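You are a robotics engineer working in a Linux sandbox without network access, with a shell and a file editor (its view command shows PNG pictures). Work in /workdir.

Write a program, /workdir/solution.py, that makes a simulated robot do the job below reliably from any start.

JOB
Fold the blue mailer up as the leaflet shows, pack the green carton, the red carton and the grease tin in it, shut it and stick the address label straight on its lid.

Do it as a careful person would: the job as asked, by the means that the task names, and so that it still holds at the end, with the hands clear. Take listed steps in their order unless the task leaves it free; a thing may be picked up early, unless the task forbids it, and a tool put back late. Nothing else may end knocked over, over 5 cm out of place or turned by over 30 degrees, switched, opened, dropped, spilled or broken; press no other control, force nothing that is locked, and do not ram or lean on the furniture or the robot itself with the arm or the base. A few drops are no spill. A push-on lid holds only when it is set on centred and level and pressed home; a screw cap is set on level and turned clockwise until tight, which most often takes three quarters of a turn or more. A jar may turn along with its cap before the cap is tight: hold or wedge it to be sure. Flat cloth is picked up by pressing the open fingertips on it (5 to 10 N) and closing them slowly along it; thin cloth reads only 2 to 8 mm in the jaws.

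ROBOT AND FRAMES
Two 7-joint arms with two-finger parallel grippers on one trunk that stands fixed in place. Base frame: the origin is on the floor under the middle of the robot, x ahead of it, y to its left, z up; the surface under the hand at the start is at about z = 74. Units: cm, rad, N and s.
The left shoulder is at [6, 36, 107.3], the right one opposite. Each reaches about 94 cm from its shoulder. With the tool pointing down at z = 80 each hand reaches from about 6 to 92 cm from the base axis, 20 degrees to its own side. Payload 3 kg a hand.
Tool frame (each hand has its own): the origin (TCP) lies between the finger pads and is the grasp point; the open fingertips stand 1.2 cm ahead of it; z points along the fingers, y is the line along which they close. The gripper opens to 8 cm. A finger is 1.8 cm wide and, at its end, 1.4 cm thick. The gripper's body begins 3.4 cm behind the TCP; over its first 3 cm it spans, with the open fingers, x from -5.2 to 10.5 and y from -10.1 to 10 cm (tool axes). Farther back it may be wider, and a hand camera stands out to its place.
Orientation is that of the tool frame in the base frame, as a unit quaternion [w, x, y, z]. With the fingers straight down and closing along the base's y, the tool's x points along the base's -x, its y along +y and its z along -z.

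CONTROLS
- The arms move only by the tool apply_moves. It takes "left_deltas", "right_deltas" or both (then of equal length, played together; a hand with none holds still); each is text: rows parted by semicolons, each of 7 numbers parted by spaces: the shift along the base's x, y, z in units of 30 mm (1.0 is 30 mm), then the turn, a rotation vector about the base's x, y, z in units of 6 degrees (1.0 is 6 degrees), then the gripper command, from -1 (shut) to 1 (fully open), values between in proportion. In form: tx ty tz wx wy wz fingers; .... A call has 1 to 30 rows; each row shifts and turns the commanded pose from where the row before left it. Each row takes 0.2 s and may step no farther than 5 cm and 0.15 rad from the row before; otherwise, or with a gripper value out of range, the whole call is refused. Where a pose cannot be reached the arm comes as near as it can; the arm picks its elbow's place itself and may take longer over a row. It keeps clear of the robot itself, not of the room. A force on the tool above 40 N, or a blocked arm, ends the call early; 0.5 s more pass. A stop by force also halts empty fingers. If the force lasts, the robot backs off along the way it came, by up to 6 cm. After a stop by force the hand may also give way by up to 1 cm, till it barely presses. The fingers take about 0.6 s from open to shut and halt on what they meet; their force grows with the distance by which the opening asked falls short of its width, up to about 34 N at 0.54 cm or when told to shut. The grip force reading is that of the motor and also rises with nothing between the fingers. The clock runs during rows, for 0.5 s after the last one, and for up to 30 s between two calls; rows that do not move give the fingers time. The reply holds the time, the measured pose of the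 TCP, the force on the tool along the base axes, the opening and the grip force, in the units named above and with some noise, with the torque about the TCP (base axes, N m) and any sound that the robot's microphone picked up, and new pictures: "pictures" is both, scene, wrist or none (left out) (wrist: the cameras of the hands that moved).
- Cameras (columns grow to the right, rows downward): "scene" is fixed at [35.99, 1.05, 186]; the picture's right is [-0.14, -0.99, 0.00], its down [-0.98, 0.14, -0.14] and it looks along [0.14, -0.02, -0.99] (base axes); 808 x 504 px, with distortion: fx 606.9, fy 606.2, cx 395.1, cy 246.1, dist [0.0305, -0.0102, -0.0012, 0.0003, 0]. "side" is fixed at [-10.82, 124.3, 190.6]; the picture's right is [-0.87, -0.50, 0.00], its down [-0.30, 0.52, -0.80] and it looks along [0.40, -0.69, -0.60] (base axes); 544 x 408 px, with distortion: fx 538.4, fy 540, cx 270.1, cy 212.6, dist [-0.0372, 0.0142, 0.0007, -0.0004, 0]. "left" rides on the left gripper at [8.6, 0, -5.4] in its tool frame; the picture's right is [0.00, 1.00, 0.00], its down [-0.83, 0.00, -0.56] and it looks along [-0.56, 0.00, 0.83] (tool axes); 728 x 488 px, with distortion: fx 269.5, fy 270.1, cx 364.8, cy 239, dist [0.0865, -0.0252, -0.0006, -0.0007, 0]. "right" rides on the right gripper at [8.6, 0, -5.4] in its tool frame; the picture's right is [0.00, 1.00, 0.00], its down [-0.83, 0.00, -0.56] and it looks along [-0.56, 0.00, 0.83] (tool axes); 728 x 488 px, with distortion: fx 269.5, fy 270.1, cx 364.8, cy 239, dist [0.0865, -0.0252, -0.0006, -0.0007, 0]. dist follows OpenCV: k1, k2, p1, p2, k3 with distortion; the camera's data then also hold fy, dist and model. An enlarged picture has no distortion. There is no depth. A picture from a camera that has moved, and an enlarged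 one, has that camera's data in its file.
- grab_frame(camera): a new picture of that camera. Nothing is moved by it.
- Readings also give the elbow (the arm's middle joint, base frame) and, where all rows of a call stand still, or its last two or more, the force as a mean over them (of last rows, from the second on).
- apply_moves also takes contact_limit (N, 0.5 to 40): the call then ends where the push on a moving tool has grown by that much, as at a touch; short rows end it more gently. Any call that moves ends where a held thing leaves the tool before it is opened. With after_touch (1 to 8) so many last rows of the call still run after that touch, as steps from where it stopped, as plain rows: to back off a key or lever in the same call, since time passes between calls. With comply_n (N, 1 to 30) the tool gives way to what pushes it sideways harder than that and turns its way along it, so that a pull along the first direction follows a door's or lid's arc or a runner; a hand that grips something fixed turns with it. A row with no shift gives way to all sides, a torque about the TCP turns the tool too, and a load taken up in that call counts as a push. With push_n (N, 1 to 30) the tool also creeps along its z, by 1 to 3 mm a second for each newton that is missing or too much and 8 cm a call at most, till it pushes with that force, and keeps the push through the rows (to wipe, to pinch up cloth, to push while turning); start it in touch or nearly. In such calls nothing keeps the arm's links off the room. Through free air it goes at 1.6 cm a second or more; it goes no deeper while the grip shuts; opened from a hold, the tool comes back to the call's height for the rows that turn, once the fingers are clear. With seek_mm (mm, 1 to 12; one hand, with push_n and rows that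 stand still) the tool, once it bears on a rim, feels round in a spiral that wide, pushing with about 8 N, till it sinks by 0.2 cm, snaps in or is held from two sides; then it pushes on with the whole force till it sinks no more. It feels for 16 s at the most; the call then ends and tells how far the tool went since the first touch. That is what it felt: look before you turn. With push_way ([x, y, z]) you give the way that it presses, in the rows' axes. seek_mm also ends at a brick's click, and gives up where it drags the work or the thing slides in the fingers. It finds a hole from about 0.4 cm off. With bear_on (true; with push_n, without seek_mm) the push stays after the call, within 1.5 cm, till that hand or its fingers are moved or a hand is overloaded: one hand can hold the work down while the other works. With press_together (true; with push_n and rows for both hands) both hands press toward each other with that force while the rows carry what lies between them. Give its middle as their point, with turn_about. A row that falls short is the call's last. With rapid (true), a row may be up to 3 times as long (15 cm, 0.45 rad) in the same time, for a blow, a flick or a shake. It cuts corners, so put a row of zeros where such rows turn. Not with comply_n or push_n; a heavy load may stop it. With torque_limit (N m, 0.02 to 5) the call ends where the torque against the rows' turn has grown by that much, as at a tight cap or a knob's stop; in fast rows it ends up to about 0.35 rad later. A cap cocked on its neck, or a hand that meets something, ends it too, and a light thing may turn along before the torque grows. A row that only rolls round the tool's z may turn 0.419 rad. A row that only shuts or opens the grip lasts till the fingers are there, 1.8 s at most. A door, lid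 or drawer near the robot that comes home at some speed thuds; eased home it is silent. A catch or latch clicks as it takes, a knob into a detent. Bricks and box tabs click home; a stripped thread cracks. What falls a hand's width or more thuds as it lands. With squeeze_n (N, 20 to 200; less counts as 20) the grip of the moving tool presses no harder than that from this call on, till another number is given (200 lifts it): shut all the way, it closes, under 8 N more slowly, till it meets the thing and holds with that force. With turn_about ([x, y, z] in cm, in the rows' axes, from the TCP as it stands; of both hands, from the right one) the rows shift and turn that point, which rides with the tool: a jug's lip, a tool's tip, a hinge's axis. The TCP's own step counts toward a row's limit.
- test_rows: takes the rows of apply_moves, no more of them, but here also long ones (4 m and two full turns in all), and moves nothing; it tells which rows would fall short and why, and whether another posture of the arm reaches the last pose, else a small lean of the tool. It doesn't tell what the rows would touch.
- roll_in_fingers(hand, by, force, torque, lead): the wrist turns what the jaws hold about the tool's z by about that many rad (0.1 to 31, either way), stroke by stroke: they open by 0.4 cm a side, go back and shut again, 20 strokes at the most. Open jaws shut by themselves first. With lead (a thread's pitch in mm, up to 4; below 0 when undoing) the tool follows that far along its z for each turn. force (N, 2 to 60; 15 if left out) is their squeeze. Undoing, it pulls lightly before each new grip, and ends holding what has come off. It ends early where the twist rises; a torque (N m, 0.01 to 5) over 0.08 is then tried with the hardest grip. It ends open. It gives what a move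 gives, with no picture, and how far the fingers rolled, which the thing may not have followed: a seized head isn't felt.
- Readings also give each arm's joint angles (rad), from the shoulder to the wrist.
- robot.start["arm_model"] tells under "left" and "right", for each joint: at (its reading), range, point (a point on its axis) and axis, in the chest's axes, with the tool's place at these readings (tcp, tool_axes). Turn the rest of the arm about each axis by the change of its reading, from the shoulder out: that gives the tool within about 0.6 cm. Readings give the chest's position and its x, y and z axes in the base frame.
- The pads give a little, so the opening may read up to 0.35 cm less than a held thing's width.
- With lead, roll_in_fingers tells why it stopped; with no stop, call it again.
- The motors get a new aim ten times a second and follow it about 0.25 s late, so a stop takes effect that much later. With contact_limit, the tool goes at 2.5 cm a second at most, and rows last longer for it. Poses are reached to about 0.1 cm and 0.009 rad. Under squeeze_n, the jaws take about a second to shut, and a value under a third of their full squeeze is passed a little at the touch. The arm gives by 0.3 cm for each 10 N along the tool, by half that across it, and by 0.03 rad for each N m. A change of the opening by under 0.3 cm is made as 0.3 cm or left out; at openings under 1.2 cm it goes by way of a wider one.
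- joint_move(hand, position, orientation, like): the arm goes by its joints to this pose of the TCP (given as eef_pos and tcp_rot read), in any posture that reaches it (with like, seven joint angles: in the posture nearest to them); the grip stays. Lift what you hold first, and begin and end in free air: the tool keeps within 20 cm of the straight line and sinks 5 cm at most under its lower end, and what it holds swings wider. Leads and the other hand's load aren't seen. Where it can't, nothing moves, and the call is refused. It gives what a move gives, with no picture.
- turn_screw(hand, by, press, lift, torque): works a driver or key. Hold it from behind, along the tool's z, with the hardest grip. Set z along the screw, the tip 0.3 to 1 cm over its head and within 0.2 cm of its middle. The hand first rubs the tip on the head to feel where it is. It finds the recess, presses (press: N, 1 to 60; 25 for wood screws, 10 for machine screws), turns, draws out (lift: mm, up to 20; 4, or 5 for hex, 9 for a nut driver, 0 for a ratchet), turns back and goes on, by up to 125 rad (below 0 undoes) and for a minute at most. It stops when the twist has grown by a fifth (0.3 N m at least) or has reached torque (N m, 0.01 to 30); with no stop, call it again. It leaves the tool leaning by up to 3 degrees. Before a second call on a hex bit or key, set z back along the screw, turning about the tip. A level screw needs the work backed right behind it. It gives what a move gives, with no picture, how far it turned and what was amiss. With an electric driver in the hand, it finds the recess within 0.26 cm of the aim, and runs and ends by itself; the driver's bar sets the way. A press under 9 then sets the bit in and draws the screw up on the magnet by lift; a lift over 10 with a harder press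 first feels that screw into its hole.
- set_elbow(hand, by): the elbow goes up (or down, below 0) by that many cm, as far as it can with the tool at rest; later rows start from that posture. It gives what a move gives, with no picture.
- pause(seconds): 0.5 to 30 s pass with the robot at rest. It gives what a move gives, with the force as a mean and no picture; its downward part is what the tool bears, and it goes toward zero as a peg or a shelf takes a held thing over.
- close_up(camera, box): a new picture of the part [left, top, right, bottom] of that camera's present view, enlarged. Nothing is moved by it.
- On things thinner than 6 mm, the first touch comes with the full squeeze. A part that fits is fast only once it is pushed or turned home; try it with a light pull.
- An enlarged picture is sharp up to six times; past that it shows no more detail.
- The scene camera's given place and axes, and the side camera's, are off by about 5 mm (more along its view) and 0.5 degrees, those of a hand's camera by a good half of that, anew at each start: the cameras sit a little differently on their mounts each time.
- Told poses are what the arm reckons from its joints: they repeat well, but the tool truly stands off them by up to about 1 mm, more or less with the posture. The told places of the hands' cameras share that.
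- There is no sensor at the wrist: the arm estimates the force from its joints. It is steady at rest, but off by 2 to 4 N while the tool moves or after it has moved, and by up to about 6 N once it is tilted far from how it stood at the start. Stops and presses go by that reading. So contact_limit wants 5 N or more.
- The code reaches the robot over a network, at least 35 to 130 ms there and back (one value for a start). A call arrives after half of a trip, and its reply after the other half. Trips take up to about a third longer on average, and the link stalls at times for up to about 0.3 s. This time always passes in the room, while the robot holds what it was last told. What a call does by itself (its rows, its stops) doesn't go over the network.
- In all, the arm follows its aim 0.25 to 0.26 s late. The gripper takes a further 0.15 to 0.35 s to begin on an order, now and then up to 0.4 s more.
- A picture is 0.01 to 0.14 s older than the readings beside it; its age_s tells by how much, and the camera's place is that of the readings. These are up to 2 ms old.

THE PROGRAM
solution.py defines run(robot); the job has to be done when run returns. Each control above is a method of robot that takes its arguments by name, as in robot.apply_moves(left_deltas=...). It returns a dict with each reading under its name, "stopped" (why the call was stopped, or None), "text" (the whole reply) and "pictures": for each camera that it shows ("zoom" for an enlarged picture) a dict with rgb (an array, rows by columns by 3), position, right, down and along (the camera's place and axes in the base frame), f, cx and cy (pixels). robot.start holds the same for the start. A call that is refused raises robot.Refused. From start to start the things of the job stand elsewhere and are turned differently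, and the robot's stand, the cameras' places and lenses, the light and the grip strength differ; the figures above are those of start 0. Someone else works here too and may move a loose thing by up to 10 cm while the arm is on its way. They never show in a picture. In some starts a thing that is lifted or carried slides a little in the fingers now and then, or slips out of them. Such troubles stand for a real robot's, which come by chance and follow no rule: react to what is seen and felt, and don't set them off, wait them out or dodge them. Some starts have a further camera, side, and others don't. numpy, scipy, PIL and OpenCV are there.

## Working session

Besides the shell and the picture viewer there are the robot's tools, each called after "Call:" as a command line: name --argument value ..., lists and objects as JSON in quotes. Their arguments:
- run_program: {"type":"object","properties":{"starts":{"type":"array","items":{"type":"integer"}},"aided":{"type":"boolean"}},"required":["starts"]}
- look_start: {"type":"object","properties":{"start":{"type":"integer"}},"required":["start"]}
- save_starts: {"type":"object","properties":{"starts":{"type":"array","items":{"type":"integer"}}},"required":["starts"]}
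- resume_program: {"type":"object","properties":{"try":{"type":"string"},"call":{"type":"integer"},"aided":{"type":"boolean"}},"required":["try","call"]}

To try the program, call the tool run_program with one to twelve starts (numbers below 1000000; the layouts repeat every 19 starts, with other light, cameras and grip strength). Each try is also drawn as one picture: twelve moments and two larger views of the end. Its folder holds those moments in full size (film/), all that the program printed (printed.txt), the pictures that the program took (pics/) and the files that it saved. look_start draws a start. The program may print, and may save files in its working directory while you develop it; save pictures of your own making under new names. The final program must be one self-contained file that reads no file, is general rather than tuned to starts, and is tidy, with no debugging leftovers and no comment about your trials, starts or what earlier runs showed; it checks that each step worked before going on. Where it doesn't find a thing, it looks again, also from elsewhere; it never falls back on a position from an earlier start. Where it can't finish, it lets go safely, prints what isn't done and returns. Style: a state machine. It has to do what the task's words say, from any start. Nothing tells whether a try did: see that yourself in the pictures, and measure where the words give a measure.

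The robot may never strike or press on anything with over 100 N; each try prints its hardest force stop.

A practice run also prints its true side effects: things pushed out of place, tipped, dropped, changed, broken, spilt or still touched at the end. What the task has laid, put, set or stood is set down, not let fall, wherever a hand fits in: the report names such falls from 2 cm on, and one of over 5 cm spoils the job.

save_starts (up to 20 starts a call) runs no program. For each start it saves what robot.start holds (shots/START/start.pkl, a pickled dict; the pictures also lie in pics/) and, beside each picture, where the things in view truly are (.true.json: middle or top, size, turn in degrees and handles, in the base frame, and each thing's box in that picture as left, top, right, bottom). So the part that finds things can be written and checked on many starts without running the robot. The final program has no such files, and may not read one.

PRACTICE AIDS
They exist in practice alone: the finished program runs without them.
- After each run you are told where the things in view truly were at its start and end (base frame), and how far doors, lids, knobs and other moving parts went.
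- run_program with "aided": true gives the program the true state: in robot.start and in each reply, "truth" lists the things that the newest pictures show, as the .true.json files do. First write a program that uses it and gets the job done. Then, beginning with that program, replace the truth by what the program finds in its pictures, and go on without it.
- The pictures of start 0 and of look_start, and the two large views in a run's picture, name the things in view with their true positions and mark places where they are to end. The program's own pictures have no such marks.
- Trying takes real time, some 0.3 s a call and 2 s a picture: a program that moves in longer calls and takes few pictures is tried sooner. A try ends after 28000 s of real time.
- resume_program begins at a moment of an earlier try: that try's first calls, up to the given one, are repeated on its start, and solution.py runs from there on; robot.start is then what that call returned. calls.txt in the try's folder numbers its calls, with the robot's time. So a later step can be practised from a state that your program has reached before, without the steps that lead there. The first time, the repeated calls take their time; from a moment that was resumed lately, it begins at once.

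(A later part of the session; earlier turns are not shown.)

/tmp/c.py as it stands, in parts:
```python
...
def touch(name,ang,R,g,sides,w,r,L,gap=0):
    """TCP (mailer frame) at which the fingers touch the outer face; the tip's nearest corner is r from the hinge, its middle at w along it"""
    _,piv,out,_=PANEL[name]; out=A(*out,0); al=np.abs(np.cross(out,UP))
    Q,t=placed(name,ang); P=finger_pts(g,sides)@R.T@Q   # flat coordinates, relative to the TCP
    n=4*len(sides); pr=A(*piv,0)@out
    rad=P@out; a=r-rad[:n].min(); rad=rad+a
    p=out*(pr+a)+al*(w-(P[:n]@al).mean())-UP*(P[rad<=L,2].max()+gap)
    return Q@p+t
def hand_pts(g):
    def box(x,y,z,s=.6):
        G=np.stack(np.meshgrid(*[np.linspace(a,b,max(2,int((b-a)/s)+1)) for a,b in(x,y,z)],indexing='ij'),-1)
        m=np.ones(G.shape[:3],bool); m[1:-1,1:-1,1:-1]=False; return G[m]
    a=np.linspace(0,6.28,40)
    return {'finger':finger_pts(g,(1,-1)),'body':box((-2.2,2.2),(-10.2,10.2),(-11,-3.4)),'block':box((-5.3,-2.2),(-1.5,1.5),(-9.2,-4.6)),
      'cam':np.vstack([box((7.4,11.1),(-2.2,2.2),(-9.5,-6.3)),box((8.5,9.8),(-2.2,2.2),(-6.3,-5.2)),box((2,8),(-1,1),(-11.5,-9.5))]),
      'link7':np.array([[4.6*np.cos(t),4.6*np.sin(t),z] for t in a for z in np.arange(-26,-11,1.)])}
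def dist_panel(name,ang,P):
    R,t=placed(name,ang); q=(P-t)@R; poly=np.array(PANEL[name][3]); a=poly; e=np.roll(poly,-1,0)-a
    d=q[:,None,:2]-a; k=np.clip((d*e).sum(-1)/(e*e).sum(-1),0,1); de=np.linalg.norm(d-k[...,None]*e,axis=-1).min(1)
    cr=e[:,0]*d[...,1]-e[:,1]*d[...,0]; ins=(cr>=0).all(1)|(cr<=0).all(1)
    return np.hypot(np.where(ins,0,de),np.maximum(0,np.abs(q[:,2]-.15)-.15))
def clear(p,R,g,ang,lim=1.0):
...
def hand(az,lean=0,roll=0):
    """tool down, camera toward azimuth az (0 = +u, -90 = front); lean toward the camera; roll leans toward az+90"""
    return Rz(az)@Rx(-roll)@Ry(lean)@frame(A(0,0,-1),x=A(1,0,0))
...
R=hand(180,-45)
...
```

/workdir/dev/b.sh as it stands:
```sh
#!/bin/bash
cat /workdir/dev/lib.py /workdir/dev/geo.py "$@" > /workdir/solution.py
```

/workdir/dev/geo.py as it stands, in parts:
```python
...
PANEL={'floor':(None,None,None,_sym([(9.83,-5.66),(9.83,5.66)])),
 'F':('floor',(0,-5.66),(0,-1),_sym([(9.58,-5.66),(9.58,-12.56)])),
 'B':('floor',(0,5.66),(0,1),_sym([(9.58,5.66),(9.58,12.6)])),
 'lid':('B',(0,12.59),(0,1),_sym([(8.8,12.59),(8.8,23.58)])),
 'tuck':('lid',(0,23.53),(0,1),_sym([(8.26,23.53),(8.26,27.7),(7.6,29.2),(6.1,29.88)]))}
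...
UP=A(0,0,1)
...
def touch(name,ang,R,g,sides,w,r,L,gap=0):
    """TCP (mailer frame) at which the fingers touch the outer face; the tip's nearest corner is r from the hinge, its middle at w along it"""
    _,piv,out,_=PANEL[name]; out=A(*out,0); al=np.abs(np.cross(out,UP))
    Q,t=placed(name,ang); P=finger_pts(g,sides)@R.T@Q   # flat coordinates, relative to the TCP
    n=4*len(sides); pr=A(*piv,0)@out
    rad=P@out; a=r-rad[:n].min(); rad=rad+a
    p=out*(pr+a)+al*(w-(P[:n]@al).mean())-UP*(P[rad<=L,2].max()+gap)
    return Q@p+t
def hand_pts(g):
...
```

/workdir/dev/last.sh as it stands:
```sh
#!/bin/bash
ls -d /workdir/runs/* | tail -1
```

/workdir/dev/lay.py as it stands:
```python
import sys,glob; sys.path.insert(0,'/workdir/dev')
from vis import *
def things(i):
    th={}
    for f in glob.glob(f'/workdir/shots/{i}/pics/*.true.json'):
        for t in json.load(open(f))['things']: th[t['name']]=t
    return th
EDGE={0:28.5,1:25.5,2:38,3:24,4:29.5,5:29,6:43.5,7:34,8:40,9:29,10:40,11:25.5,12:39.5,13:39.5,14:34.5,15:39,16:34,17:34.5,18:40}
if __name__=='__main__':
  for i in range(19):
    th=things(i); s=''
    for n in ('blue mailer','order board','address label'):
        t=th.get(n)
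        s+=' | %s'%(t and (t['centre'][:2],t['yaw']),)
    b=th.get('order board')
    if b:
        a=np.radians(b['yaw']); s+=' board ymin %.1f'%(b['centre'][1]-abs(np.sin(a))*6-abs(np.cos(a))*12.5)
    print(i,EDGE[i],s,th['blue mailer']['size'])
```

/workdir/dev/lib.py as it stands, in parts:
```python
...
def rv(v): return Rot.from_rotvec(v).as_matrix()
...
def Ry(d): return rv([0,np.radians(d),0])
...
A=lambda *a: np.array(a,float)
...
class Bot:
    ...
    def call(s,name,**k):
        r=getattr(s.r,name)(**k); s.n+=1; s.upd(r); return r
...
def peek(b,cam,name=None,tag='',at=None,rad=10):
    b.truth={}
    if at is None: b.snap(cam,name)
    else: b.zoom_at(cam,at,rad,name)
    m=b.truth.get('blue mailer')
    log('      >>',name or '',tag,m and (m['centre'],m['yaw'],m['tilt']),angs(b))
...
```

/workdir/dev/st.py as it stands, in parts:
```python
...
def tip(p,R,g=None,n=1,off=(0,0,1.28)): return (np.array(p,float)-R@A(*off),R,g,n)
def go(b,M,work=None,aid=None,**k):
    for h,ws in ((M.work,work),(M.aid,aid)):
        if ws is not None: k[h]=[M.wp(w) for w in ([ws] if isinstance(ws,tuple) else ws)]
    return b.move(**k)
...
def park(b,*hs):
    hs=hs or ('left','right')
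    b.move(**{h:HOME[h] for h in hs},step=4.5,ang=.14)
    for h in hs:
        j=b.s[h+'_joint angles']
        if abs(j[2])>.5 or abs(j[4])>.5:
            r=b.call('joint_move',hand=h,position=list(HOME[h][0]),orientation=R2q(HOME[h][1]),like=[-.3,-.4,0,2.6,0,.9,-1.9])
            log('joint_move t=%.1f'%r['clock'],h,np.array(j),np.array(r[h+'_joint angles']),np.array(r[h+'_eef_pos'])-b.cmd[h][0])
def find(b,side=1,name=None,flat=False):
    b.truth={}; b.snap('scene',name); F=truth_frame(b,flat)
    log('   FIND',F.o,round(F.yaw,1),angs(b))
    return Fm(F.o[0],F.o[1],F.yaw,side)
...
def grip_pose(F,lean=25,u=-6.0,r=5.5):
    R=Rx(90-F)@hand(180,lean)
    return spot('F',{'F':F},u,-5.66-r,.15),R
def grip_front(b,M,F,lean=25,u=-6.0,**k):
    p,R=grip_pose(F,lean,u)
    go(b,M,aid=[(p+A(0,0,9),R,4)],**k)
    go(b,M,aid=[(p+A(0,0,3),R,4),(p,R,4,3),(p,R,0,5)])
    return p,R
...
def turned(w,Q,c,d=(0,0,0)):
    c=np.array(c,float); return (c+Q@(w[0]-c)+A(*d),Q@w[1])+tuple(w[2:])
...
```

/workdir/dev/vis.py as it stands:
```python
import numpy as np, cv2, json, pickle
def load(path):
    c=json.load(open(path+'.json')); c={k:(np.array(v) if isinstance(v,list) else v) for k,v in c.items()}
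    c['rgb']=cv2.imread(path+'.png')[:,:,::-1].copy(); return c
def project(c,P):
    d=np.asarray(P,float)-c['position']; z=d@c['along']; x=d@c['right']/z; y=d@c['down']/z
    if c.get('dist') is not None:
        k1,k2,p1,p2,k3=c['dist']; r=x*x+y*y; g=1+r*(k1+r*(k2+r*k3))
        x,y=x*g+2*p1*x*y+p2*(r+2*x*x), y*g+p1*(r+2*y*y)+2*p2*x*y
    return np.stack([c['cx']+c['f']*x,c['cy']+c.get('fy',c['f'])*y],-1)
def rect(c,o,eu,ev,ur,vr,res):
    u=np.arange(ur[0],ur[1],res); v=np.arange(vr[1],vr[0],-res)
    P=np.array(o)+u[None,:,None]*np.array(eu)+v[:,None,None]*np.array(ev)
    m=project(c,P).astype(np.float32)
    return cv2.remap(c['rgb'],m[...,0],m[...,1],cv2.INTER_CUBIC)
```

```bash
cd /workdir && cat >> dev/geo.py <<'E'
def apart(w1,w2):
    from scipy.spatial import cKDTree
    a=hand_pts(w1[2]); c=hand_pts(w2[2]); best=(99,)
    for n,P in a.items():
        T=cKDTree(P@w1[1].T+w1[0])
        for m,Q in c.items():
            best=min(best,(round(T.query(Q@w2[1].T+w2[0])[0].min(),1),n,m))
    return best
def extent(w):
    P=np.vstack(list(hand_pts(w[2]).values()))@w[1].T+w[0]
    return 'u<%.1f(z<8) u<%.1f(z<3)'%(max(P[P[:,2]<8,0],default=0),max(P[P[:,2]<3,0],default=0))
E
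cat > dev/c1.py <<'E'
aid=grip_pose(81,10,-7.5)+(0,)
print('aid',clear(*aid,{'F':81,'B':90}))
def show(t,w,ang): print(t,w[0],clear(w[0],w[1],w[2],ang,.8),apart(w,aid),extent(w))
print('RB ear')
for e,az,ln,B in ((0,0,25,79),(15,0,28,85),(30,-15,30,90),(45,-35,30,90),(60,-55,30,90),(75,-75,25,88),(90,-90,20,82),(110,-90,15,79),(135,-90,10,75)):
    ang={'F':81,'B':B,'RB':e}; R=hand(az,ln); p=touch('RB',ang,R,8,(1,),9.0,3.6,5.3); show(e,(p,R,8),ang)
print('RF ear')
for e in (0,20,45,70,90,110,135):
    ang={'F':81,'B':79,'RB':72,'RF':e}; R=hand(-90); p=touch('RF',ang,R,8,(1,),-9.0,3.3,5.3); show(e,(p,R,8),ang)
print('roll')
for o,f,ro,g,r in ((28,12,40,0,5.6),(45,12,35,0,5.2),(65,12,25,0,5),(90,12,15,4.5,4.5),(90,45,15,4.5,4.2),(90,70,20,4.5,4),(90,90,20,4.5,4),(90,110,20,4.5,4),(90,130,15,4.5,4),(90,150,8,3,4),(90,178,0,1,4)):
    ang={'F':81,'B':79,'RB':90,'RF':90,'Ro':o,'Rt':f/2,'Ri':f/2}; R=hand(-90,0,ro); p=touch('Ri',ang,R,g,(1,),0,r,6.75); show((o,f),(p,R,g),ang); print('      outer tip',p+R@A(0,-g/2,1.28))
E
cat dev/lib.py dev/geo.py dev/st.py dev/c1.py > /tmp/c.py; cd /tmp; python3 c.py
```

```text
aid finger-F 0.0 finger-LF 0.8
RB ear
0 [14.12 13.86  4.04] body-Rw 0.5 (np.float64(19.4), 'body', 'block') u<28.2(z<8) u<14.6(z<3)
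15 [14.62 11.19  4.56] finger-RB 0.5 (np.float64(18.8), 'body', 'block') u<28.9(z<8) u<0.0(z<3)
30 [15.7   9.14  4.6 ] finger-RB 0.4 (np.float64(17.0), 'body', 'block') u<30.1(z<8) u<0.0(z<3)
45 [16.86  7.38  4.6 ] finger-RB 0.7 (np.float64(15.0), 'body', 'block') u<29.9(z<8) u<0.0(z<3)
60 [17.54  5.27  4.6 ] block-Rw 0.5 (np.float64(13.5), 'body', 'block') u<28.3(z<8) u<0.0(z<3)
75 [17.39  3.1   4.77]  (np.float64(11.9), 'body', 'block') u<28.2(z<8) u<0.0(z<3)
90 [16.39  1.64  5.23]  (np.float64(9.7), 'body', 'block') u<26.6(z<8) u<0.0(z<3)
110 [14.02  1.53  5.53] finger-RB 0.3 (np.float64(7.7), 'body', 'block') u<20.8(z<8) u<0.0(z<3)
135 [11.83  2.5   5.66] finger-RB 0.0 (np.float64(6.9), 'body', 'block') u<18.6(z<8) u<0.0(z<3)
RF ear
0 [18.23 -7.89  4.46] finger-RF 0.1 (np.float64(11.1), 'body', 'block') u<28.4(z<8) u<0.0(z<3)
20 [18.92 -6.94  4.61] finger-RF 0.2 (np.float64(11.8), 'body', 'block') u<25.7(z<8) u<0.0(z<3)
45 [19.09 -5.14  4.89] finger-RF 0.6 (np.float64(12.0), 'body', 'block') u<25.9(z<8) u<0.0(z<3)
70 [18.04 -3.3   5.19]  (np.float64(10.9), 'body', 'block') u<24.8(z<8) u<0.0(z<3)
90 [16.39 -2.39  5.33] finger-RF 0.6 (np.float64(9.4), 'body', 'block') u<23.2(z<8) u<0.0(z<3)
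110 [14.88 -1.67  5.44] finger-RF 0.7 (np.float64(8.0), 'body', 'block') u<21.6(z<8) u<0.0(z<3)
135 [12.5  -2.01  5.39] finger-RF 0.6 (np.float64(5.6), 'body', 'block') u<19.3(z<8) u<0.0(z<3)
roll
(28, 12) [22.93  0.    7.16] finger-Ri 0.0 (np.float64(21.3), 'body', 'block') u<36.6(z<8) u<0.0(z<3)
      outer tip [22.11  0.    6.18]
(45, 12) [20.04  0.   10.1 ] finger-Ri 0.0 (np.float64(18.3), 'body', 'block') u<30.7(z<8) u<0.0(z<3)
      outer tip [19.31  0.    9.05]
(65, 12) [16.16  0.   12.73] finger-Ri 0.0 (np.float64(13.7), 'body', 'block') u<0.0(z<8) u<0.0(z<3)
      outer tip [15.62  0.   11.57]
(90, 12) [12.74  0.   13.08] finger-Ri 0.0 (np.float64(9.4), 'body', 'block') u<0.0(z<8) u<0.0(z<3)
      outer tip [14.58  0.   11.26]
(90, 45) [ 9.72  0.   11.92] finger-Ri 0.0 (np.float64(6.7), 'body', 'block') u<0.0(z<8) u<0.0(z<3)
      outer tip [11.57  0.   10.1 ]
(90, 70) [8.28 0.   9.55] finger-Ro 0.4 finger-Rt 0.3 finger-Ri 0.0 (np.float64(5.8), 'body', 'block') u<11.6(z<8) u<0.0(z<3)
      outer tip [9.96 0.   7.58]
(90, 90) [7.9  0.   8.11] finger-Ro 0.0 finger-Rt 0.0 finger-Ri 0.0 finger-RF 0.5 finger-RB 0.6 (np.float64(5.2), 'body', 'block') u<18.6(z<8) u<0.0(z<3)
      outer tip [9.58 0.   6.14]
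(90, 110) [8.01 0.   6.65] finger-Ro 0.0 finger-Rt 0.6 finger-Ri 0.0 finger-RF 0.3 finger-RB 0.4 (np.float64(4.9), 'body', 'block') u<19.2(z<8) u<0.0(z<3)
      outer tip [9.69 0.   4.67]
(90, 130) [8.56 0.   5.54] finger-Ro 0.4 finger-Ri 0.0 (np.float64(4.6), 'body', 'block') u<19.6(z<8) u<0.0(z<3)
      outer tip [10.4   0.    3.72]
(90, 150) [8.71 0.   4.9 ] finger-Ro 0.0 finger-Rt 0.7 finger-Ri 0.0 finger-RF 0.4 finger-RB 0.4 (np.float64(4.4), 'body', 'block') u<19.4(z<8) u<0.0(z<3)
      outer tip [10.01  0.    3.42]
(90, 178) [9.36 0.   4.35] finger-Ro 0.0 finger-Rt 0.0 finger-Ri 0.0 finger-RF 0.2 finger-RB 0.2 body-Ro 0.6 body-Rt 0.5 body-Ri 0.7 (np.float64(4.3), 'body', 'block') u<19.6(z<8) u<0.0(z<3)
      outer tip [9.86 0.   3.07]
```

```bash
cd /workdir && python3 - <<'E'
s=open('/workdir/dev/geo.py').read()
s=s.replace("""    p=out*(pr+a)+al*(w-(P[:n]@al).mean())-UP*(P[rad<=L,2].max()+gap)
""","""    p=out*(pr+a)+al*(w-(P[:n]@al).mean()); ext=np.array(PANEL[name][3])@al[:2]; k=(P+p)@al
    p=p-UP*(P[(rad<=L)&(k>=ext.min())&(k<=ext.max()),2].max()+gap)
""")
open('/workdir/dev/geo.py','w').write(s)
E
cat >> dev/st.py <<'E'
def ears(b,M,F=81,B=79):
    def f(e,az,ln,Bx,n=2,gap=0,r=3.6):
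        R=hand(az,ln); return (touch('RB',{'B':Bx,'RB':e},R,8,(1,),9.2,r,5.3,gap),R,8,n)
    w=f(0,0,27,B,3,1.0)
    go(b,M,[(w[0]+A(7,0,12),w[1],8),(w[0]+A(4,0,2),w[1],8),w]); peek(b,'scene','e0')
    go(b,M,[f(*a) for a in ((0,0,27,B),(15,0,28,B+6),(30,-15,30,B+11),(45,-35,30,B+11))]); peek(b,M.aid,'e1')
    go(b,M,[f(*a) for a in ((60,-55,30,B+11),(75,-75,25,B+9),(90,-90,20,B+3),(110,-90,15,B),(125,-90,10,B-4),(140,-90,10,B-6))]); peek(b,M.aid,'e2')
    b.call('pause',seconds=5)
    w=f(65,-90,10,B)
    go(b,M,[f(110,-90,10,B),f(85,-90,10,B),w,(w[0]+A(1,-4,8),hand(-90),8)]); peek(b,M.aid,'e3')
    R=hand(-90)
    f=lambda e,n=2,gap=0: (touch('RF',{'F':F,'RF':e},R,8,(1,),-9.0,3.3,5.3,gap),R,8,n)
    w=f(0,3,1)
    go(b,M,[(w[0]+A(0,0,7),R,8),w]+[f(e) for e in (0,20,40,60,80,100,120,140)]); peek(b,M.aid,'e4')
    b.call('pause',seconds=5)
    w=f(65)
    go(b,M,[f(110),f(85),w,(w[0]+A(1,0,12),R,8)]); peek(b,M.aid,'e5')
def side_wall(b,M,p,R):
    def f(o,fo,ro,r,g=0,n=2,gap=0):
        W=hand(-90,0,ro); return (touch('Ri',{'Ro':o,'Rt':fo/2,'Ri':fo/2},W,g,(1,),0,r,6.75,gap),W,g,n)
    H=(-9.83,0,0); roll=lambda a,n=2: turned((p,R,0,n),Ry(-a),H)
    w=f(31,4,40,5.3)
    go(b,M,[(w[0]+A(5,0,12),w[1],0)],roll(18),ang=.1); peek(b,'scene','s0')
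    go(b,M,[(w[0]+A(4.5,0,1),w[1],0),(w[0]+A(1.8,0,0),w[1],0,3)]); peek(b,M.work,'s1')
    go(b,M,[(w[0]+A(d,0,0),w[1],0,3) for d in (1.5,1.1,.6,0)],[roll(a) for a in (14,9,4,0)]); peek(b,M.work,'s2')
    go(b,M,[f(*a) for a in((40,12,37,5.2),(52,12,32,5),(65,12,25,5),(78,12,20,4.7),(90,15,15,4.5))]); peek(b,M.work,'s3')
    go(b,M,f(90,20,15,4.5,5.4,5))
    go(b,M,[f(90,fo,15,4.7,5.4) for fo in (35,50,65,80)]); peek(b,M.work,'s4')
    def o(u,z,ro,g,n=3): return tip((u,0,z),hand(-90,0,ro),g,n,(0,-g/2,1.28))
    go(b,M,[o(10.6,6.2,15,5.4),o(10.4,4.5,12,5.4)]); peek(b,M.work,'s5')
    go(b,M,[o(10.3,3.1,0,5.4,4)]); peek(b,M.work,'s6')
    for gs in((4.8,4.2,3.6),(3,2.4),(1.8,)):
        go(b,M,[o(10.1,3.1,0,g) for g in gs]); peek(b,M.work,'s7_%g'%gs[-1])
    go(b,M,o(10.0,3.1,0,1.0)[:2]+(0,)); peek(b,M.work,'s8')
    go(b,M,o(10.0,3.1,0,1.0)[:2]+(4,)); peek(b,M.work,'s9')
    go(b,M,o(11.5,14,0,4)); peek(b,M.work,'s10')
E
cat > dev/e19.py <<'E'
def main(b):
    park(b); M=find(b,-1)
    p,R=grip_front(b,M,81,10,-7.5)
    ears(b,M)
    side_wall(b,M,p,R)
E
dev/b.sh dev/st.py dev/e19.py; tail -1 runs/049*/calls.txt
```

```text
59 173.2 s grab_frame
```

Call:
resume_program --try "049_start0" --call 59 --aided true

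```text
start 0: the program ran to its end; ended at 202 s after 13 calls; force stops 0; side effects: order box front is still touched; picture: runs/050_start0/film.png
truly, at the start (base frame, cm): blue mailer middle [46.0, 2.7, 74.1], turned -73.0 degrees; green carton middle [63.1, 35.1, 75.6], turned -100.0 degrees; blue mailer inside top [46.3, 2.9, 74.3], turned -73.0 degrees; red carton middle [55.4, 36.4, 75.6], turned -100.0 degrees; grease tin middle [47.9, 37.7, 75.6], turned -100.0 degrees; address label middle [48.1, -36.6, 81.5], turned -85.0 degrees; order board middle [55.2, 36.4, 74.4], turned -100.0 degrees; blue mailer left inner wall middle [39.8, 22.6, 74.1], turned to 0.0 degrees (shut 90.0, open 0.0); blue mailer left wall top middle [40.9, 19.0, 74.1], turned to 0.0 degrees (shut 90.0, open 0.0); blue mailer left back ear middle [50.9, 16.9, 74.1], turned to 0.0 degrees (shut 90.0, open 0.0); blue mailer left outer wall middle [42.0, 15.4, 74.1], turned to -0.0 degrees (shut 90.0, open 0.0); blue mailer left lid wing middle [59.8, 18.9, 74.1], turned to 0.0 degrees (shut 90.0, open 0.0); blue mailer right back ear middle [58.1, -6.1, 74.1], turned to 0.0 degrees (shut 90.0, open 0.0); blue mailer right wall top middle [51.0, -13.6, 74.1], turned to 0.0 degrees (shut 90.0, open 0.0); blue mailer right outer wall middle [49.9, -10.0, 74.1], turned to -0.0 degrees (shut 90.0, open 0.0); blue mailer right inner wall middle [52.2, -17.1, 74.1], turned to 0.0 degrees (shut 90.0, open 0.0)
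truly, at the end (base frame, cm): blue mailer middle [47.4, 2.7, 74.2], turned -90.0 degrees; green carton middle [63.1, 35.1, 75.6], turned -100.0 degrees; blue mailer inside top [47.8, 2.7, 74.3], turned -90.0 degrees; red carton middle [55.4, 36.4, 75.6], turned -100.0 degrees; grease tin middle [47.9, 37.7, 75.6], turned -100.0 degrees; address label middle [48.1, -36.6, 81.5], turned -85.0 degrees; blue mailer right front ear middle [41.2, -9.3, 77.4], turned to -1.0 degrees (shut 90.0, open 0.0); blue mailer front wall middle [41.3, 2.8, 77.5], turned to 81.1 degrees (shut 90.0, open 0.0); blue mailer left wall top middle [47.5, 19.8, 74.2], turned to -0.4 degrees (shut 90.0, open 0.0); blue mailer left inner wall middle [47.5, 23.5, 74.2], turned to 0.4 degrees (shut 90.0, open 0.0); blue mailer right outer wall middle [47.4, -10.6, 74.2], turned to 0.1 degrees (shut 90.0, open 0.0); blue mailer left back ear middle [52.1, 12.6, 78.1], turned to 80.3 degrees (shut 90.0, open 0.0); blue mailer left outer wall middle [47.5, 16.0, 74.2], turned to 0.1 degrees (shut 90.0, open 0.0); blue mailer left front ear middle [41.3, 14.8, 77.4], turned to -1.0 degrees (shut 90.0, open 0.0); blue mailer left lid wing middle [57.7, 13.9, 85.7], turned to 0.1 degrees (shut 90.0, open 0.0); blue mailer right wall top middle [47.4, -14.4, 74.2], turned to -0.0 degrees (shut 90.0, open 0.0)
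truly, parts that move: blue mailer left inner wall turns from 90 (shut) to 0 (open) degrees: 0 at the start, 0 to 0.6 on the way, 0.4 at the end; blue mailer left wall top turns from 90 (shut) to 0 (open) degrees: 0 at the start, -0.5 to 0 on the way, -0.4 at the end; blue mailer left back ear turns from 90 (shut) to 0 (open) degrees: 0 at the start, -2.8 to 141.9 on the way, 80.3 at the end; blue mailer left outer wall turns from 90 (shut) to 0 (open) degrees: -0 at the start, -0 to 0.1 on the way, 0.1 at the end; blue mailer left lid wing turns from 90 (shut) to 0 (open) degrees: 0 at the start, 0 to 0.1 on the way, 0.1 at the end; blue mailer right back ear turns from 90 (shut) to 0 (open) degrees: 0 at the start, -1.2 to 0.5 on the way, -1.2 at the end; blue mailer right wall top turns from 90 (shut) to 0 (open) degrees: 0 at the start, 0 to 0 on the way, -0 at the end; blue mailer right outer wall turns from 90 (shut) to 0 (open) degrees: -0 at the start, -0 to 1 on the way, 0.1 at the end
```

```bash
cd /workdir && d=$(dev/last.sh); echo $d; cat $d/log.txt | cut -c1-200
```

```text
/workdir/runs/050_start0
#1 t=175.2 | l e0.07 F1,1,-3 o7.96 el0,35 | r e0.11 F1,0,-1 o0.00 el-2,-40 
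   FIND [47.52  2.69 74.  ] -90.4 LF=-1
#3 t=179.1 | r e0.11 F0,0,0 o4.00 el13,-29 
#4 t=182.5 | r e0.06 F0,0,0 o0.29 el20,-24 
#5 t=186.9 | l e0.04 F-1,1,-1 o7.96 el30,31 
      >> e0  ([47.5, 2.7, 74.2], -90.0, 0) B=73.1 F=81 LB=-1.2 RB=-1.2 RF=-1
#7 t=189.8 | l e0.05 F3,2,0 o7.94 el27,33 
      >> e1  ([47.4, 2.7, 74.2], -90.0, 0) F=81.4 LB=34.2 RB=-1.2 RF=-1
#9 t=193.7 | l e0.06 F-2,2,-1 o7.94 el29,25 
      >> e2  ([47.5, 2.7, 74.2], -91.0, 0) B=75.1 F=81.1 LB=141.9 LF=-1 RF=-1
#12 t=201.6 | l e4.00 F0,-1,-2 o7.96 el27,30  each, approached as far as the arm can: row 8 (row 8: joint 5, 6 at its end (1 is at the shoulder); short by 1.1 cm and 0.035 rad)
HALT
      >> halt  ([47.4, 2.7, 74.2], -90.0, 0) F=81.1 LB=80.3 LF=-1 RF=-1
```

```bash
cd /workdir && cat >> dev/geo.py <<'E'
def tilt(az,out=0,front=0):
    """tool down, camera toward az; the hand leans toward +u by out and toward the front by front"""
    return rv(np.radians([front,out,0]))@hand(az)
def room(p,R,g,ang,names,skip=()):
    best=(9,'')
    for part,P in hand_pts(g).items():
        P=P@R.T+p
        if part!='finger':
            m=P[:,0]>25.5
            if m.any(): best=min(best,(P[m,2].min()-2.4,part+'-goods'))
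            best=min(best,(P[:,2].min(),part+'-table'))
        for n in names:
            if (part,n) not in skip: best=min(best,(dist_panel(n,ang,P).min(),part+'-'+n))
    return best
_hp=hand_pts; _HP={}
def hand_pts(g):
    if g not in _HP: _HP[g]=_hp(g)
    return _HP[g]
E
cat > dev/c1.py <<'E'
import itertools
for e in (0,20,35,50,65,80):
    res=[]
    for az,out,fr,g in itertools.product((10,-15,-40,-65,-90),(10,20,28),(0,10),(8,)):
        R=tilt(az,out,fr); c=[]
        for B in (79,90):
            ang={'F':81,'B':B,'RB':e}; p=touch('RB',ang,R,g,(1,),9.4,4.0,5.3)
            c.append(room(p,R,g,ang,('Rw','lid','B','RB'),[('finger','RB')]))
        res.append((round(min(c)[0],1),min(c)[1],az,out,fr))
    print(e,[(float(r[0]),)+r[1:] for r in sorted(res,reverse=True)[:7]])
E
cat dev/lib.py dev/geo.py dev/st.py dev/c1.py > /tmp/c.py; cd /tmp; time python3 c.py
```

```text
0 [(1.2, 'body-Rw', 10, 28, 0), (0.9, 'body-Rw', -15, 28, 10), (0.7, 'body-Rw', -15, 28, 0), (0.5, 'block-Rw', 10, 28, 10), (0.3, 'body-Rw', 10, 20, 0), (0.3, 'body-Rw', -40, 28, 10), (0.2, 'body-Rw', 10, 20, 10)]
20 [(1.3, 'cam-goods', -40, 28, 10), (1.1, 'body-Rw', -15, 28, 0), (0.8, 'body-Rw', -40, 20, 10), (0.7, 'block-Rw', -15, 28, 10), (0.5, 'body-Rw', -15, 20, 10), (0.3, 'body-goods', -40, 28, 0), (0.3, 'body-Rw', -65, 20, 10)]
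35 [(1.4, 'cam-goods', -40, 28, 10), (1.3, 'body-Rw', -65, 20, 10), (1.2, 'body-Rw', -40, 20, 10), (0.9, 'body-Rw', -65, 10, 10), (0.4, 'body-Rw', -40, 20, 0), (0.4, 'block-Rw', -15, 28, 0), (0.3, 'body-goods', -40, 28, 0)]
50 [(1.6, 'body-goods', -65, 20, 10), (1.4, 'body-Rw', -90, 10, 10), (1.0, 'block-Rw', -65, 10, 10), (0.9, 'body-goods', -40, 28, 0), (0.9, 'body-goods', -65, 20, 0), (0.6, 'body-Rw', -90, 20, 0), (0.6, 'block-Rw', -40, 20, 0)]
65 [(2.4, 'body-Rw', -90, 10, 10), (1.5, 'body-Rw', -90, 10, 0), (0.9, 'body-goods', -65, 20, 0), (0.8, 'body-goods', -90, 20, 0), (0.7, 'block-Rw', -65, 20, 10), (0.4, 'body-goods', -90, 20, 10), (0.2, 'block-Rw', -65, 10, 0)]
80 [(1.2, 'block-Rw', -90, 10, 10), (1.1, 'block-Rw', -90, 10, 0), (0.8, 'body-goods', -90, 20, 0), (0.4, 'body-goods', -90, 20, 10), (0.1, 'block-Rw', -65, 20, 10), (0.0, 'block-Rw', 10, 28, 10), (0.0, 'block-Rw', 10, 28, 0)]
real	0m3.121s
user	0m3.088s
sys	0m0.160s
```

```bash
cd /workdir && python3 - <<'E'
s=open('/workdir/dev/st.py').read()
a=s.index('def ears'); z=s.index("    R=hand(-90)\n    f=lambda e,n=2,gap=0")
s=s[:a]+'''def ears(b,M,F=81,B=79):
    def f(e,n=2,gap=0):
        az,out,fr,dB,r=[np.interp(e,(0,20,35,50,65,90,140),x) for x in((-10,-35,-55,-75,-90,-90,-90),(28,25,21,15,10,8,5),(5,10,10,10,8,5,3),(2,9,10,10,8,3,-4),(4,4,4,4,3.8,3.5,3.5))]
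        R=tilt(az,out,fr); return (touch('RB',{'B':B+dB,'RB':e},R,8,(1,),9.4,r,5.3,gap),R,8,n)
    w=f(0,3,1.2)
    go(b,M,[(w[0]+A(7,0,12),w[1],8),(w[0]+A(4,0,2),w[1],8),w]); peek(b,'scene','e0')
    go(b,M,[f(e) for e in (0,20,35,50,65,90,110,125,140)]); peek(b,M.aid,'e2')
    b.call('pause',seconds=5)
    w=f(72)
    go(b,M,[f(110),f(90),w,(w[0]+A(1,-4,8),hand(-90),8)]); peek(b,M.aid,'e3')
'''+s[z:]
open('/workdir/dev/st.py','w').write(s)
E
sed -i 's/^def main(b):/def main(b):\n    b.joints=True/' dev/e19.py; dev/b.sh dev/st.py dev/e19.py
```

```text
(no output)
```

Call:
resume_program --try "049_start0" --call 59 --aided true

```text
start 0: the program ran to its end; ended at 242 s after 43 calls; force stops 0; side effects: order box front is still touched; picture: runs/051_start0/film.png
truly, at the start (base frame, cm): blue mailer middle [46.0, 2.7, 74.1], turned -73.0 degrees; green carton middle [63.1, 35.1, 75.6], turned -100.0 degrees; blue mailer inside top [46.3, 2.9, 74.3], turned -73.0 degrees; red carton middle [55.4, 36.4, 75.6], turned -100.0 degrees; grease tin middle [47.9, 37.7, 75.6], turned -100.0 degrees; address label middle [48.1, -36.6, 81.5], turned -85.0 degrees; order board middle [55.2, 36.4, 74.4], turned -100.0 degrees; blue mailer left inner wall middle [39.8, 22.6, 74.1], turned to 0.0 degrees (shut 90.0, open 0.0); blue mailer left wall top middle [40.9, 19.0, 74.1], turned to 0.0 degrees (shut 90.0, open 0.0); blue mailer left back ear middle [50.9, 16.9, 74.1], turned to 0.0 degrees (shut 90.0, open 0.0); blue mailer left outer wall middle [42.0, 15.4, 74.1], turned to -0.0 degrees (shut 90.0, open 0.0); blue mailer left lid wing middle [59.8, 18.9, 74.1], turned to 0.0 degrees (shut 90.0, open 0.0); blue mailer right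 back ear middle [58.1, -6.1, 74.1], turned to 0.0 degrees (shut 90.0, open 0.0); blue mailer right wall top middle [51.0, -13.6, 74.1], turned to 0.0 degrees (shut 90.0, open 0.0); blue mailer right outer wall middle [49.9, -10.0, 74.1], turned to -0.0 degrees (shut 90.0, open 0.0); blue mailer right inner wall middle [52.2, -17.1, 74.1], turned to 0.0 degrees (shut 90.0, open 0.0)
truly, at the end (base frame, cm): blue mailer middle [47.4, 2.7, 74.2], turned -90.0 degrees; green carton middle [63.1, 35.1, 75.6], turned -100.0 degrees; blue mailer inside top [47.8, 2.7, 74.3], turned -90.0 degrees; red carton middle [55.4, 36.4, 75.6], turned -100.0 degrees; grease tin middle [47.9, 37.7, 75.6], turned -100.0 degrees; address label middle [48.1, -36.6, 81.5], turned -85.0 degrees; blue mailer right front ear middle [41.1, -9.3, 77.4], turned to -0.9 degrees (shut 90.0, open 0.0); blue mailer front wall middle [41.2, 2.7, 77.5], turned to 80.9 degrees (shut 90.0, open 0.0); blue mailer right outer wall middle [47.4, -10.6, 74.2], turned to 0.4 degrees (shut 90.0, open 0.0); blue mailer left lid wing middle [57.3, 13.9, 85.8], turned to 0.1 degrees (shut 90.0, open 0.0); blue mailer left back ear middle [51.9, 12.7, 78.1], turned to 78.0 degrees (shut 90.0, open 0.0); blue mailer left front ear middle [43.7, 12.7, 77.8], turned to 78.2 degrees (shut 90.0, open 0.0); blue mailer right wall top middle [47.3, -14.4, 74.2], turned to 1.1 degrees (shut 90.0, open 0.0); blue mailer lid middle [57.3, 2.7, 85.8], turned to 0.4 degrees (shut 90.0, open 0.0); blue mailer right back ear middle [54.2, -9.3, 77.2], turned to -1.1 degrees (shut 90.0, open 0.0); blue mailer back wall middle [54.2, 2.7, 77.4], turned to 70.0 degrees (shut 90.0, open 0.0)
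truly, parts that move: blue mailer left inner wall turns from 90 (shut) to 0 (open) degrees: 0 at the start, 0 to 0.4 on the way, 0.3 at the end; blue mailer left wall top turns from 90 (shut) to 0 (open) degrees: 0 at the start, -0.4 to 0 on the way, -0.4 at the end; blue mailer left back ear turns from 90 (shut) to 0 (open) degrees: 0 at the start, -1.2 to 139.6 on the way, 78 at the end; blue mailer left outer wall turns from 90 (shut) to 0 (open) degrees: -0 at the start, -0 to 0.6 on the way, 0.4 at the end; blue mailer left lid wing turns from 90 (shut) to 0 (open) degrees: 0 at the start, 0 to 0.1 on the way, 0.1 at the end; blue mailer right back ear turns from 90 (shut) to 0 (open) degrees: 0 at the start, -1.2 to 0 on the way, -1.1 at the end; blue mailer right wall top turns from 90 (shut) to 0 (open) degrees: 0 at the start, 0 to 3.6 on the way, 1.1 at the end; blue mailer right outer wall turns from 90 (shut) to 0 (open) degrees: -0 at the start, -0 to 2.4 on the way, 0.4 at the end
```

```bash
cd /workdir && d=$(dev/last.sh); echo $d; cat $d/log.txt | cut -c1-200
```

```text
/workdir/runs/051_start0
#1 t=175.2 | l e0.08 F1,-1,-3 o7.96 el0,35 j-0.2,-0.5,-0.1,2.7,-0.1,0.9,-1.8 | r e0.09 F0,0,0 o0.00 el-2,-40 j0.1,-0.5,-0.4,2.7,-0.2,0.9,-1.7 
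   FIND [47.52  2.69 74.  ] -90.4 LF=-1
#3 t=179.8 | r e0.15 F1,0,0 o4.00 el13,-29 j0.6,0.1,0.1,2.7,0.1,0.2,-0.9 
#4 t=183.5 | r e0.15 F0,1,1 o0.27 el20,-24 j0.6,0.4,0.1,2.6,0.1,-0.0,-0.9 
#5 t=187.7 | l e0.06 F1,1,-1 o7.96 el30,31 j0.1,0.6,0.2,2.1,1.0,0.4,-2.1 
      >> e0  ([47.4, 2.8, 74.2], -90.0, 0) B=73.7 F=81.1 LB=-1.2 RB=-1.2 RF=-1
#7 t=193.0 | l e0.08 F1,3,0 o7.94 el21,22 j0.8,0.4,-0.3,2.4,0.6,0.3,-0.1 
      >> e2  ([47.5, 2.7, 74.2], -90.0, 0) B=73.5 F=81.1 LB=139.6 LF=-1 RF=-1
#10 t=201.1 | l e0.08 F0,-2,-2 o7.96 el14,31 j1.0,0.1,-0.6,2.6,0.1,0.4,0.3 
      >> e3  ([47.4, 2.8, 74.2], -90.0, 0) F=81.1 LB=78.2 LF=-1 RF=-1
#12 t=206.2 | l e0.08 F2,2,-1 o7.94 el18,23 j1.0,0.3,-0.4,2.5,0.4,0.3,0.2 
      >> e4  ([47.4, 2.7, 74.2], -90.0, 0) F=81.2 LB=78.1 LF=135 RF=-1
#15 t=214.7 | l e0.08 F0,0,-3 o7.96 el11,37 j1.0,-0.2,-0.7,2.7,-0.2,0.6,0.5 
      >> e5  ([47.4, 2.7, 74.2], -90.0, 0) B=68.7 F=81.1 RB=-1.2 LF=78.3 RF=-1
#17 t=217.0 | l e0.03 F0,2,-1 o0.00 el11,50 j1.3,-0.4,-1.5,2.6,0.4,0.7,-0.4 | r e0.25 F0,3,6 o0.29 el27,-34 j-0.1,0.5,0.6,2.7,-0.2,-0.3,-1.0 
      >> s0  ([47.6, 1.2, 75.6], -92.0, 6) B=68.8 F=81.2 Ro=2.4 Rt=3.6 RB=-1.1 LF=78.3 RF=-1 Rw=0.5
#19 t=219.1 | l e0.03 F-1,1,0 o0.00 el21,53 j2.0,-0.7,-2.1,2.6,0.4,0.3,-0.5 
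      >> s1  ([47.6, 1.2, 75.5], -92.0, 6) F=81.1 Ro=2.4 Rt=3.2 RB=-1.1 RF=-1
#21 t=222.2 | l e0.05 F0,1,-1 o0.00 el22,53 j2.0,-0.7,-2.1,2.6,0.4,0.3,-0.5 | r e0.12 F0,-1,4 o0.29 el20,-24 j0.6,0.4,0.1,2.6,0.1,-0.1,-0.9 
      >> s2  ([47.5, 2.7, 74.2], -91.0, 0) F=80.9 Lo=0.6 Rt=1.2 LB=78.1 RB=-1.1 LF=78.2 RF=-0.9
#23 t=224.8 | l e0.09 F0,2,-1 o0.00 el19,35 j2.6,-0.2,-2.1,2.6,0.2,0.4,0.3 
      >> s3  ([47.5, 2.7, 74.2], -90.0, 0) F=80.7 Lo=0.6 Rt=1.2 LB=78.1 RB=-1.1 LF=78.2 RF=-0.9
#25 t=226.5 | l e0.05 F0,-1,-1 o5.40 el19,37 j2.5,-0.2,-2.1,2.6,0.1,0.3,0.3 
#26 t=228.7 | l e0.05 F-1,1,0 o5.40 el25,37 j2.7,-0.4,-2.3,2.5,-0.3,0.3,0.6 
      >> s4  ([47.4, 2.7, 74.2], -90.0, 0) B=69.2 F=80.9 Lo=0.6 Rt=1.2 LB=78.1 LF=78.2 RF=-0.9
#28 t=230.6 | l e0.04 F0,1,0 o5.40 el27,37 j2.8,-0.5,-2.4,2.5,-0.6,0.3,0.8 
      >> s5  ([47.4, 2.7, 74.2], -90.0, 0) B=69.2 F=80.9 Lo=0.5 Rt=1.2 LB=78.1 LF=78.2 RF=-0.9
#30 t=232.1 | l e0.03 F1,0,0 o5.40 el29,37 j2.9,-0.6,-2.4,2.3,-0.9,0.5,1.2 
      >> s6  ([47.4, 2.7, 74.2], -90.0, 0) B=69.3 F=81 Lo=0.5 Rt=1.2 LB=78.1 LF=78.2 RF=-0.9
#32 t=234.8 | l e0.01 F0,-1,-1 o3.60 el30,42 j2.6,-0.7,-2.2,2.3,-1.1,0.6,1.3 
      >> s7_3.6  ([47.4, 2.7, 74.2], -90.0, 0) B=69.7 F=80.9 Rt=1.2 LB=78 LF=78.2 RF=-0.9
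#34 t=236.7 | l e0.05 F0,-1,-1 o2.39 el30,43 j2.6,-0.8,-2.2,2.3,-1.2,0.7,1.3 
      >> s7_2.4  ([47.4, 2.7, 74.2], -90.0, 0) B=69.8 F=80.9 LB=78 LF=78.2 RF=-0.9
#36 t=238.0 | l e0.05 F0,-1,-1 o1.80 el30,43 j2.6,-0.8,-2.2,2.3,-1.2,0.7,1.3 
      >> s7_1.8  ([47.4, 2.7, 74.2], -90.0, 0) B=69.8 F=80.9 LB=78 LF=78.2 RF=-0.9
#38 t=239.4 | l e0.05 F1,-2,-1 o0.00 el30,44 j2.6,-0.8,-2.2,2.3,-1.2,0.7,1.3 
      >> s8  ([47.4, 2.7, 74.2], -90.0, 0) B=69.9 F=80.9 LB=78 LF=78.2 RF=-0.9
#40 t=240.7 | l e0.05 F1,-2,-1 o4.00 el30,44 j2.6,-0.8,-2.2,2.3,-1.2,0.7,1.3 
      >> s9  ([47.4, 2.7, 74.2], -90.0, 0) B=69.9 F=80.9 LB=78 LF=78.2 RF=-0.9
#42 t=242.2 | l e0.04 F1,-1,-3 o4.00 el24,45 j2.2,-0.6,-1.8,2.4,-0.9,0.8,1.1 
      >> s10  ([47.4, 2.7, 74.2], -90.0, 0) B=70 F=80.9 Rt=1.1 LB=78 RB=-1.1 LF=78.2 RF=-0.9
```

```bash
cd /workdir && cat > /tmp/l.py <<'E'
import sys; sys.path.insert(0,'/workdir/dev')
from lay import *
ims=[]
for i in range(19):
    c=load(sorted(glob.glob(f'/workdir/shots/{i}/pics/*scene.png'))[0][:-4])
    im=rect(c,(0,0,74),(0,-1,0),(1,0,0),(-70,70),(15,105),.4).copy()
    for x in range(20,101,10): cv2.line(im,(0,int((105-x)/.4)),(8 if x%20 else 16,int((105-x)/.4)),(255,255,0),1)
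    for x in (60,80): cv2.line(im,(0,int((105-x)/.4)),(350,int((105-x)/.4)),(255,255,0),1)
    cv2.putText(im,str(i),(20,20),0,.7,(255,0,0),2); ims.append(im)
ims.append(ims[0]*0)
cv2.imwrite('/workdir/v/m1.png',np.vstack([np.hstack(ims[k:k+5]) for k in range(0,20,5)])[:,:,::-1])
E
python3 /tmp/l.py; python3 dev/lay.py
```

```text
0 28.5  | ([46.0, 2.7], -73.0) | ([55.2, 36.4], -100.0) | ([48.1, -36.6], -85.0) board ymin 28.3 [19.6, 11.3, 0.3]
1 25.5  | ([43.3, -1.0], -92.0) | ([41.1, 29.6], -87.0) | ([39.4, -39.8], -73.0) board ymin 23.0 [19.6, 11.3, 0.3]
2 38  | ([50.7, -6.4], -97.0) | ([59.4, 26.9], 86.0) | ([62.2, -43.7], -81.0) board ymin 20.0 [19.6, 11.3, 0.3]
3 24  | ([35.5, 7.5], -100.0) | ([42.5, 39.8], -81.0) | ([45.2, -30.9], -99.0) board ymin 31.9 [19.6, 11.3, 0.3]
4 29.5  | ([41.6, -3.1], -74.0) | ([56.9, 31.3], 96.0) | ([45.9, -39.8], -90.0) board ymin 24.0 [19.6, 11.3, 0.3]
5 29  | ([46.9, 9.5], -95.0) | None | ([48.2, -30.2], -97.0) [19.6, 11.3, 0.3]
6 43.5  | ([56.3, 16.5], -111.0) | None | ([63.2, -23.8], -121.0) [19.6, 11.3, 0.3]
7 34  | ([51.0, 11.7], -63.0) | ([66.5, 42.5], 79.0) | ([49.0, -30.3], -67.0) board ymin 34.2 [19.6, 11.3, 0.3]
8 40  | ([56.4, 8.1], -94.0) | ([58.3, 46.4], -177.0) | ([64.0, -29.9], -85.0) board ymin 33.6 [19.6, 11.3, 0.3]
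9 29  | ([46.0, 3.1], -100.0) | ([47.3, 34.5], -85.0) | ([47.0, -31.1], -101.0) board ymin 27.4 [19.6, 11.3, 0.3]
10 40  | ([56.6, -2.1], -100.0) | ([57.3, 30.2], -90.0) | ([54.9, -37.3], -99.0) board ymin 24.2 [19.6, 11.3, 0.3]
11 25.5  | ([38.0, 4.2], -73.0) | ([40.3, 34.6], -94.0) | ([47.4, -32.6], -116.0) board ymin 27.7 [19.6, 11.3, 0.3]
12 39.5  | ([55.1, -4.8], -95.0) | ([57.7, 26.5], 96.0) | ([56.4, -44.8], -79.0) board ymin 19.2 [19.6, 11.3, 0.3]
13 39.5  | ([52.3, -2.0], -116.0) | ([62.5, 27.8], 83.0) | ([54.0, -44.9], -76.0) board ymin 20.3 [19.6, 11.3, 0.3]
14 34.5  | ([51.8, -2.1], -97.0) | ([49.5, 42.6], -32.0) | ([59.1, -28.8], -100.0) board ymin 28.8 [19.6, 11.3, 0.3]
15 39  | ([58.1, -3.0], -80.0) | ([56.0, 34.7], 177.0) | ([64.0, -36.3], -88.0) board ymin 21.9 [19.6, 11.3, 0.3]
16 34  | ([47.3, 5.5], -108.0) | ([58.0, 36.8], -110.0) | ([53.1, -34.6], -90.0) board ymin 26.9 [19.6, 11.3, 0.3]
17 34.5  | ([46.3, 6.4], -72.0) | ([53.1, 41.6], -96.0) | ([50.1, -26.1], -121.0) board ymin 34.3 [19.6, 11.3, 0.3]
18 40  | ([51.8, -6.1], -64.0) | ([57.1, 27.6], -91.0) | ([58.6, -43.2], -100.0) board ymin 21.4 [19.6, 11.3, 0.3]
```

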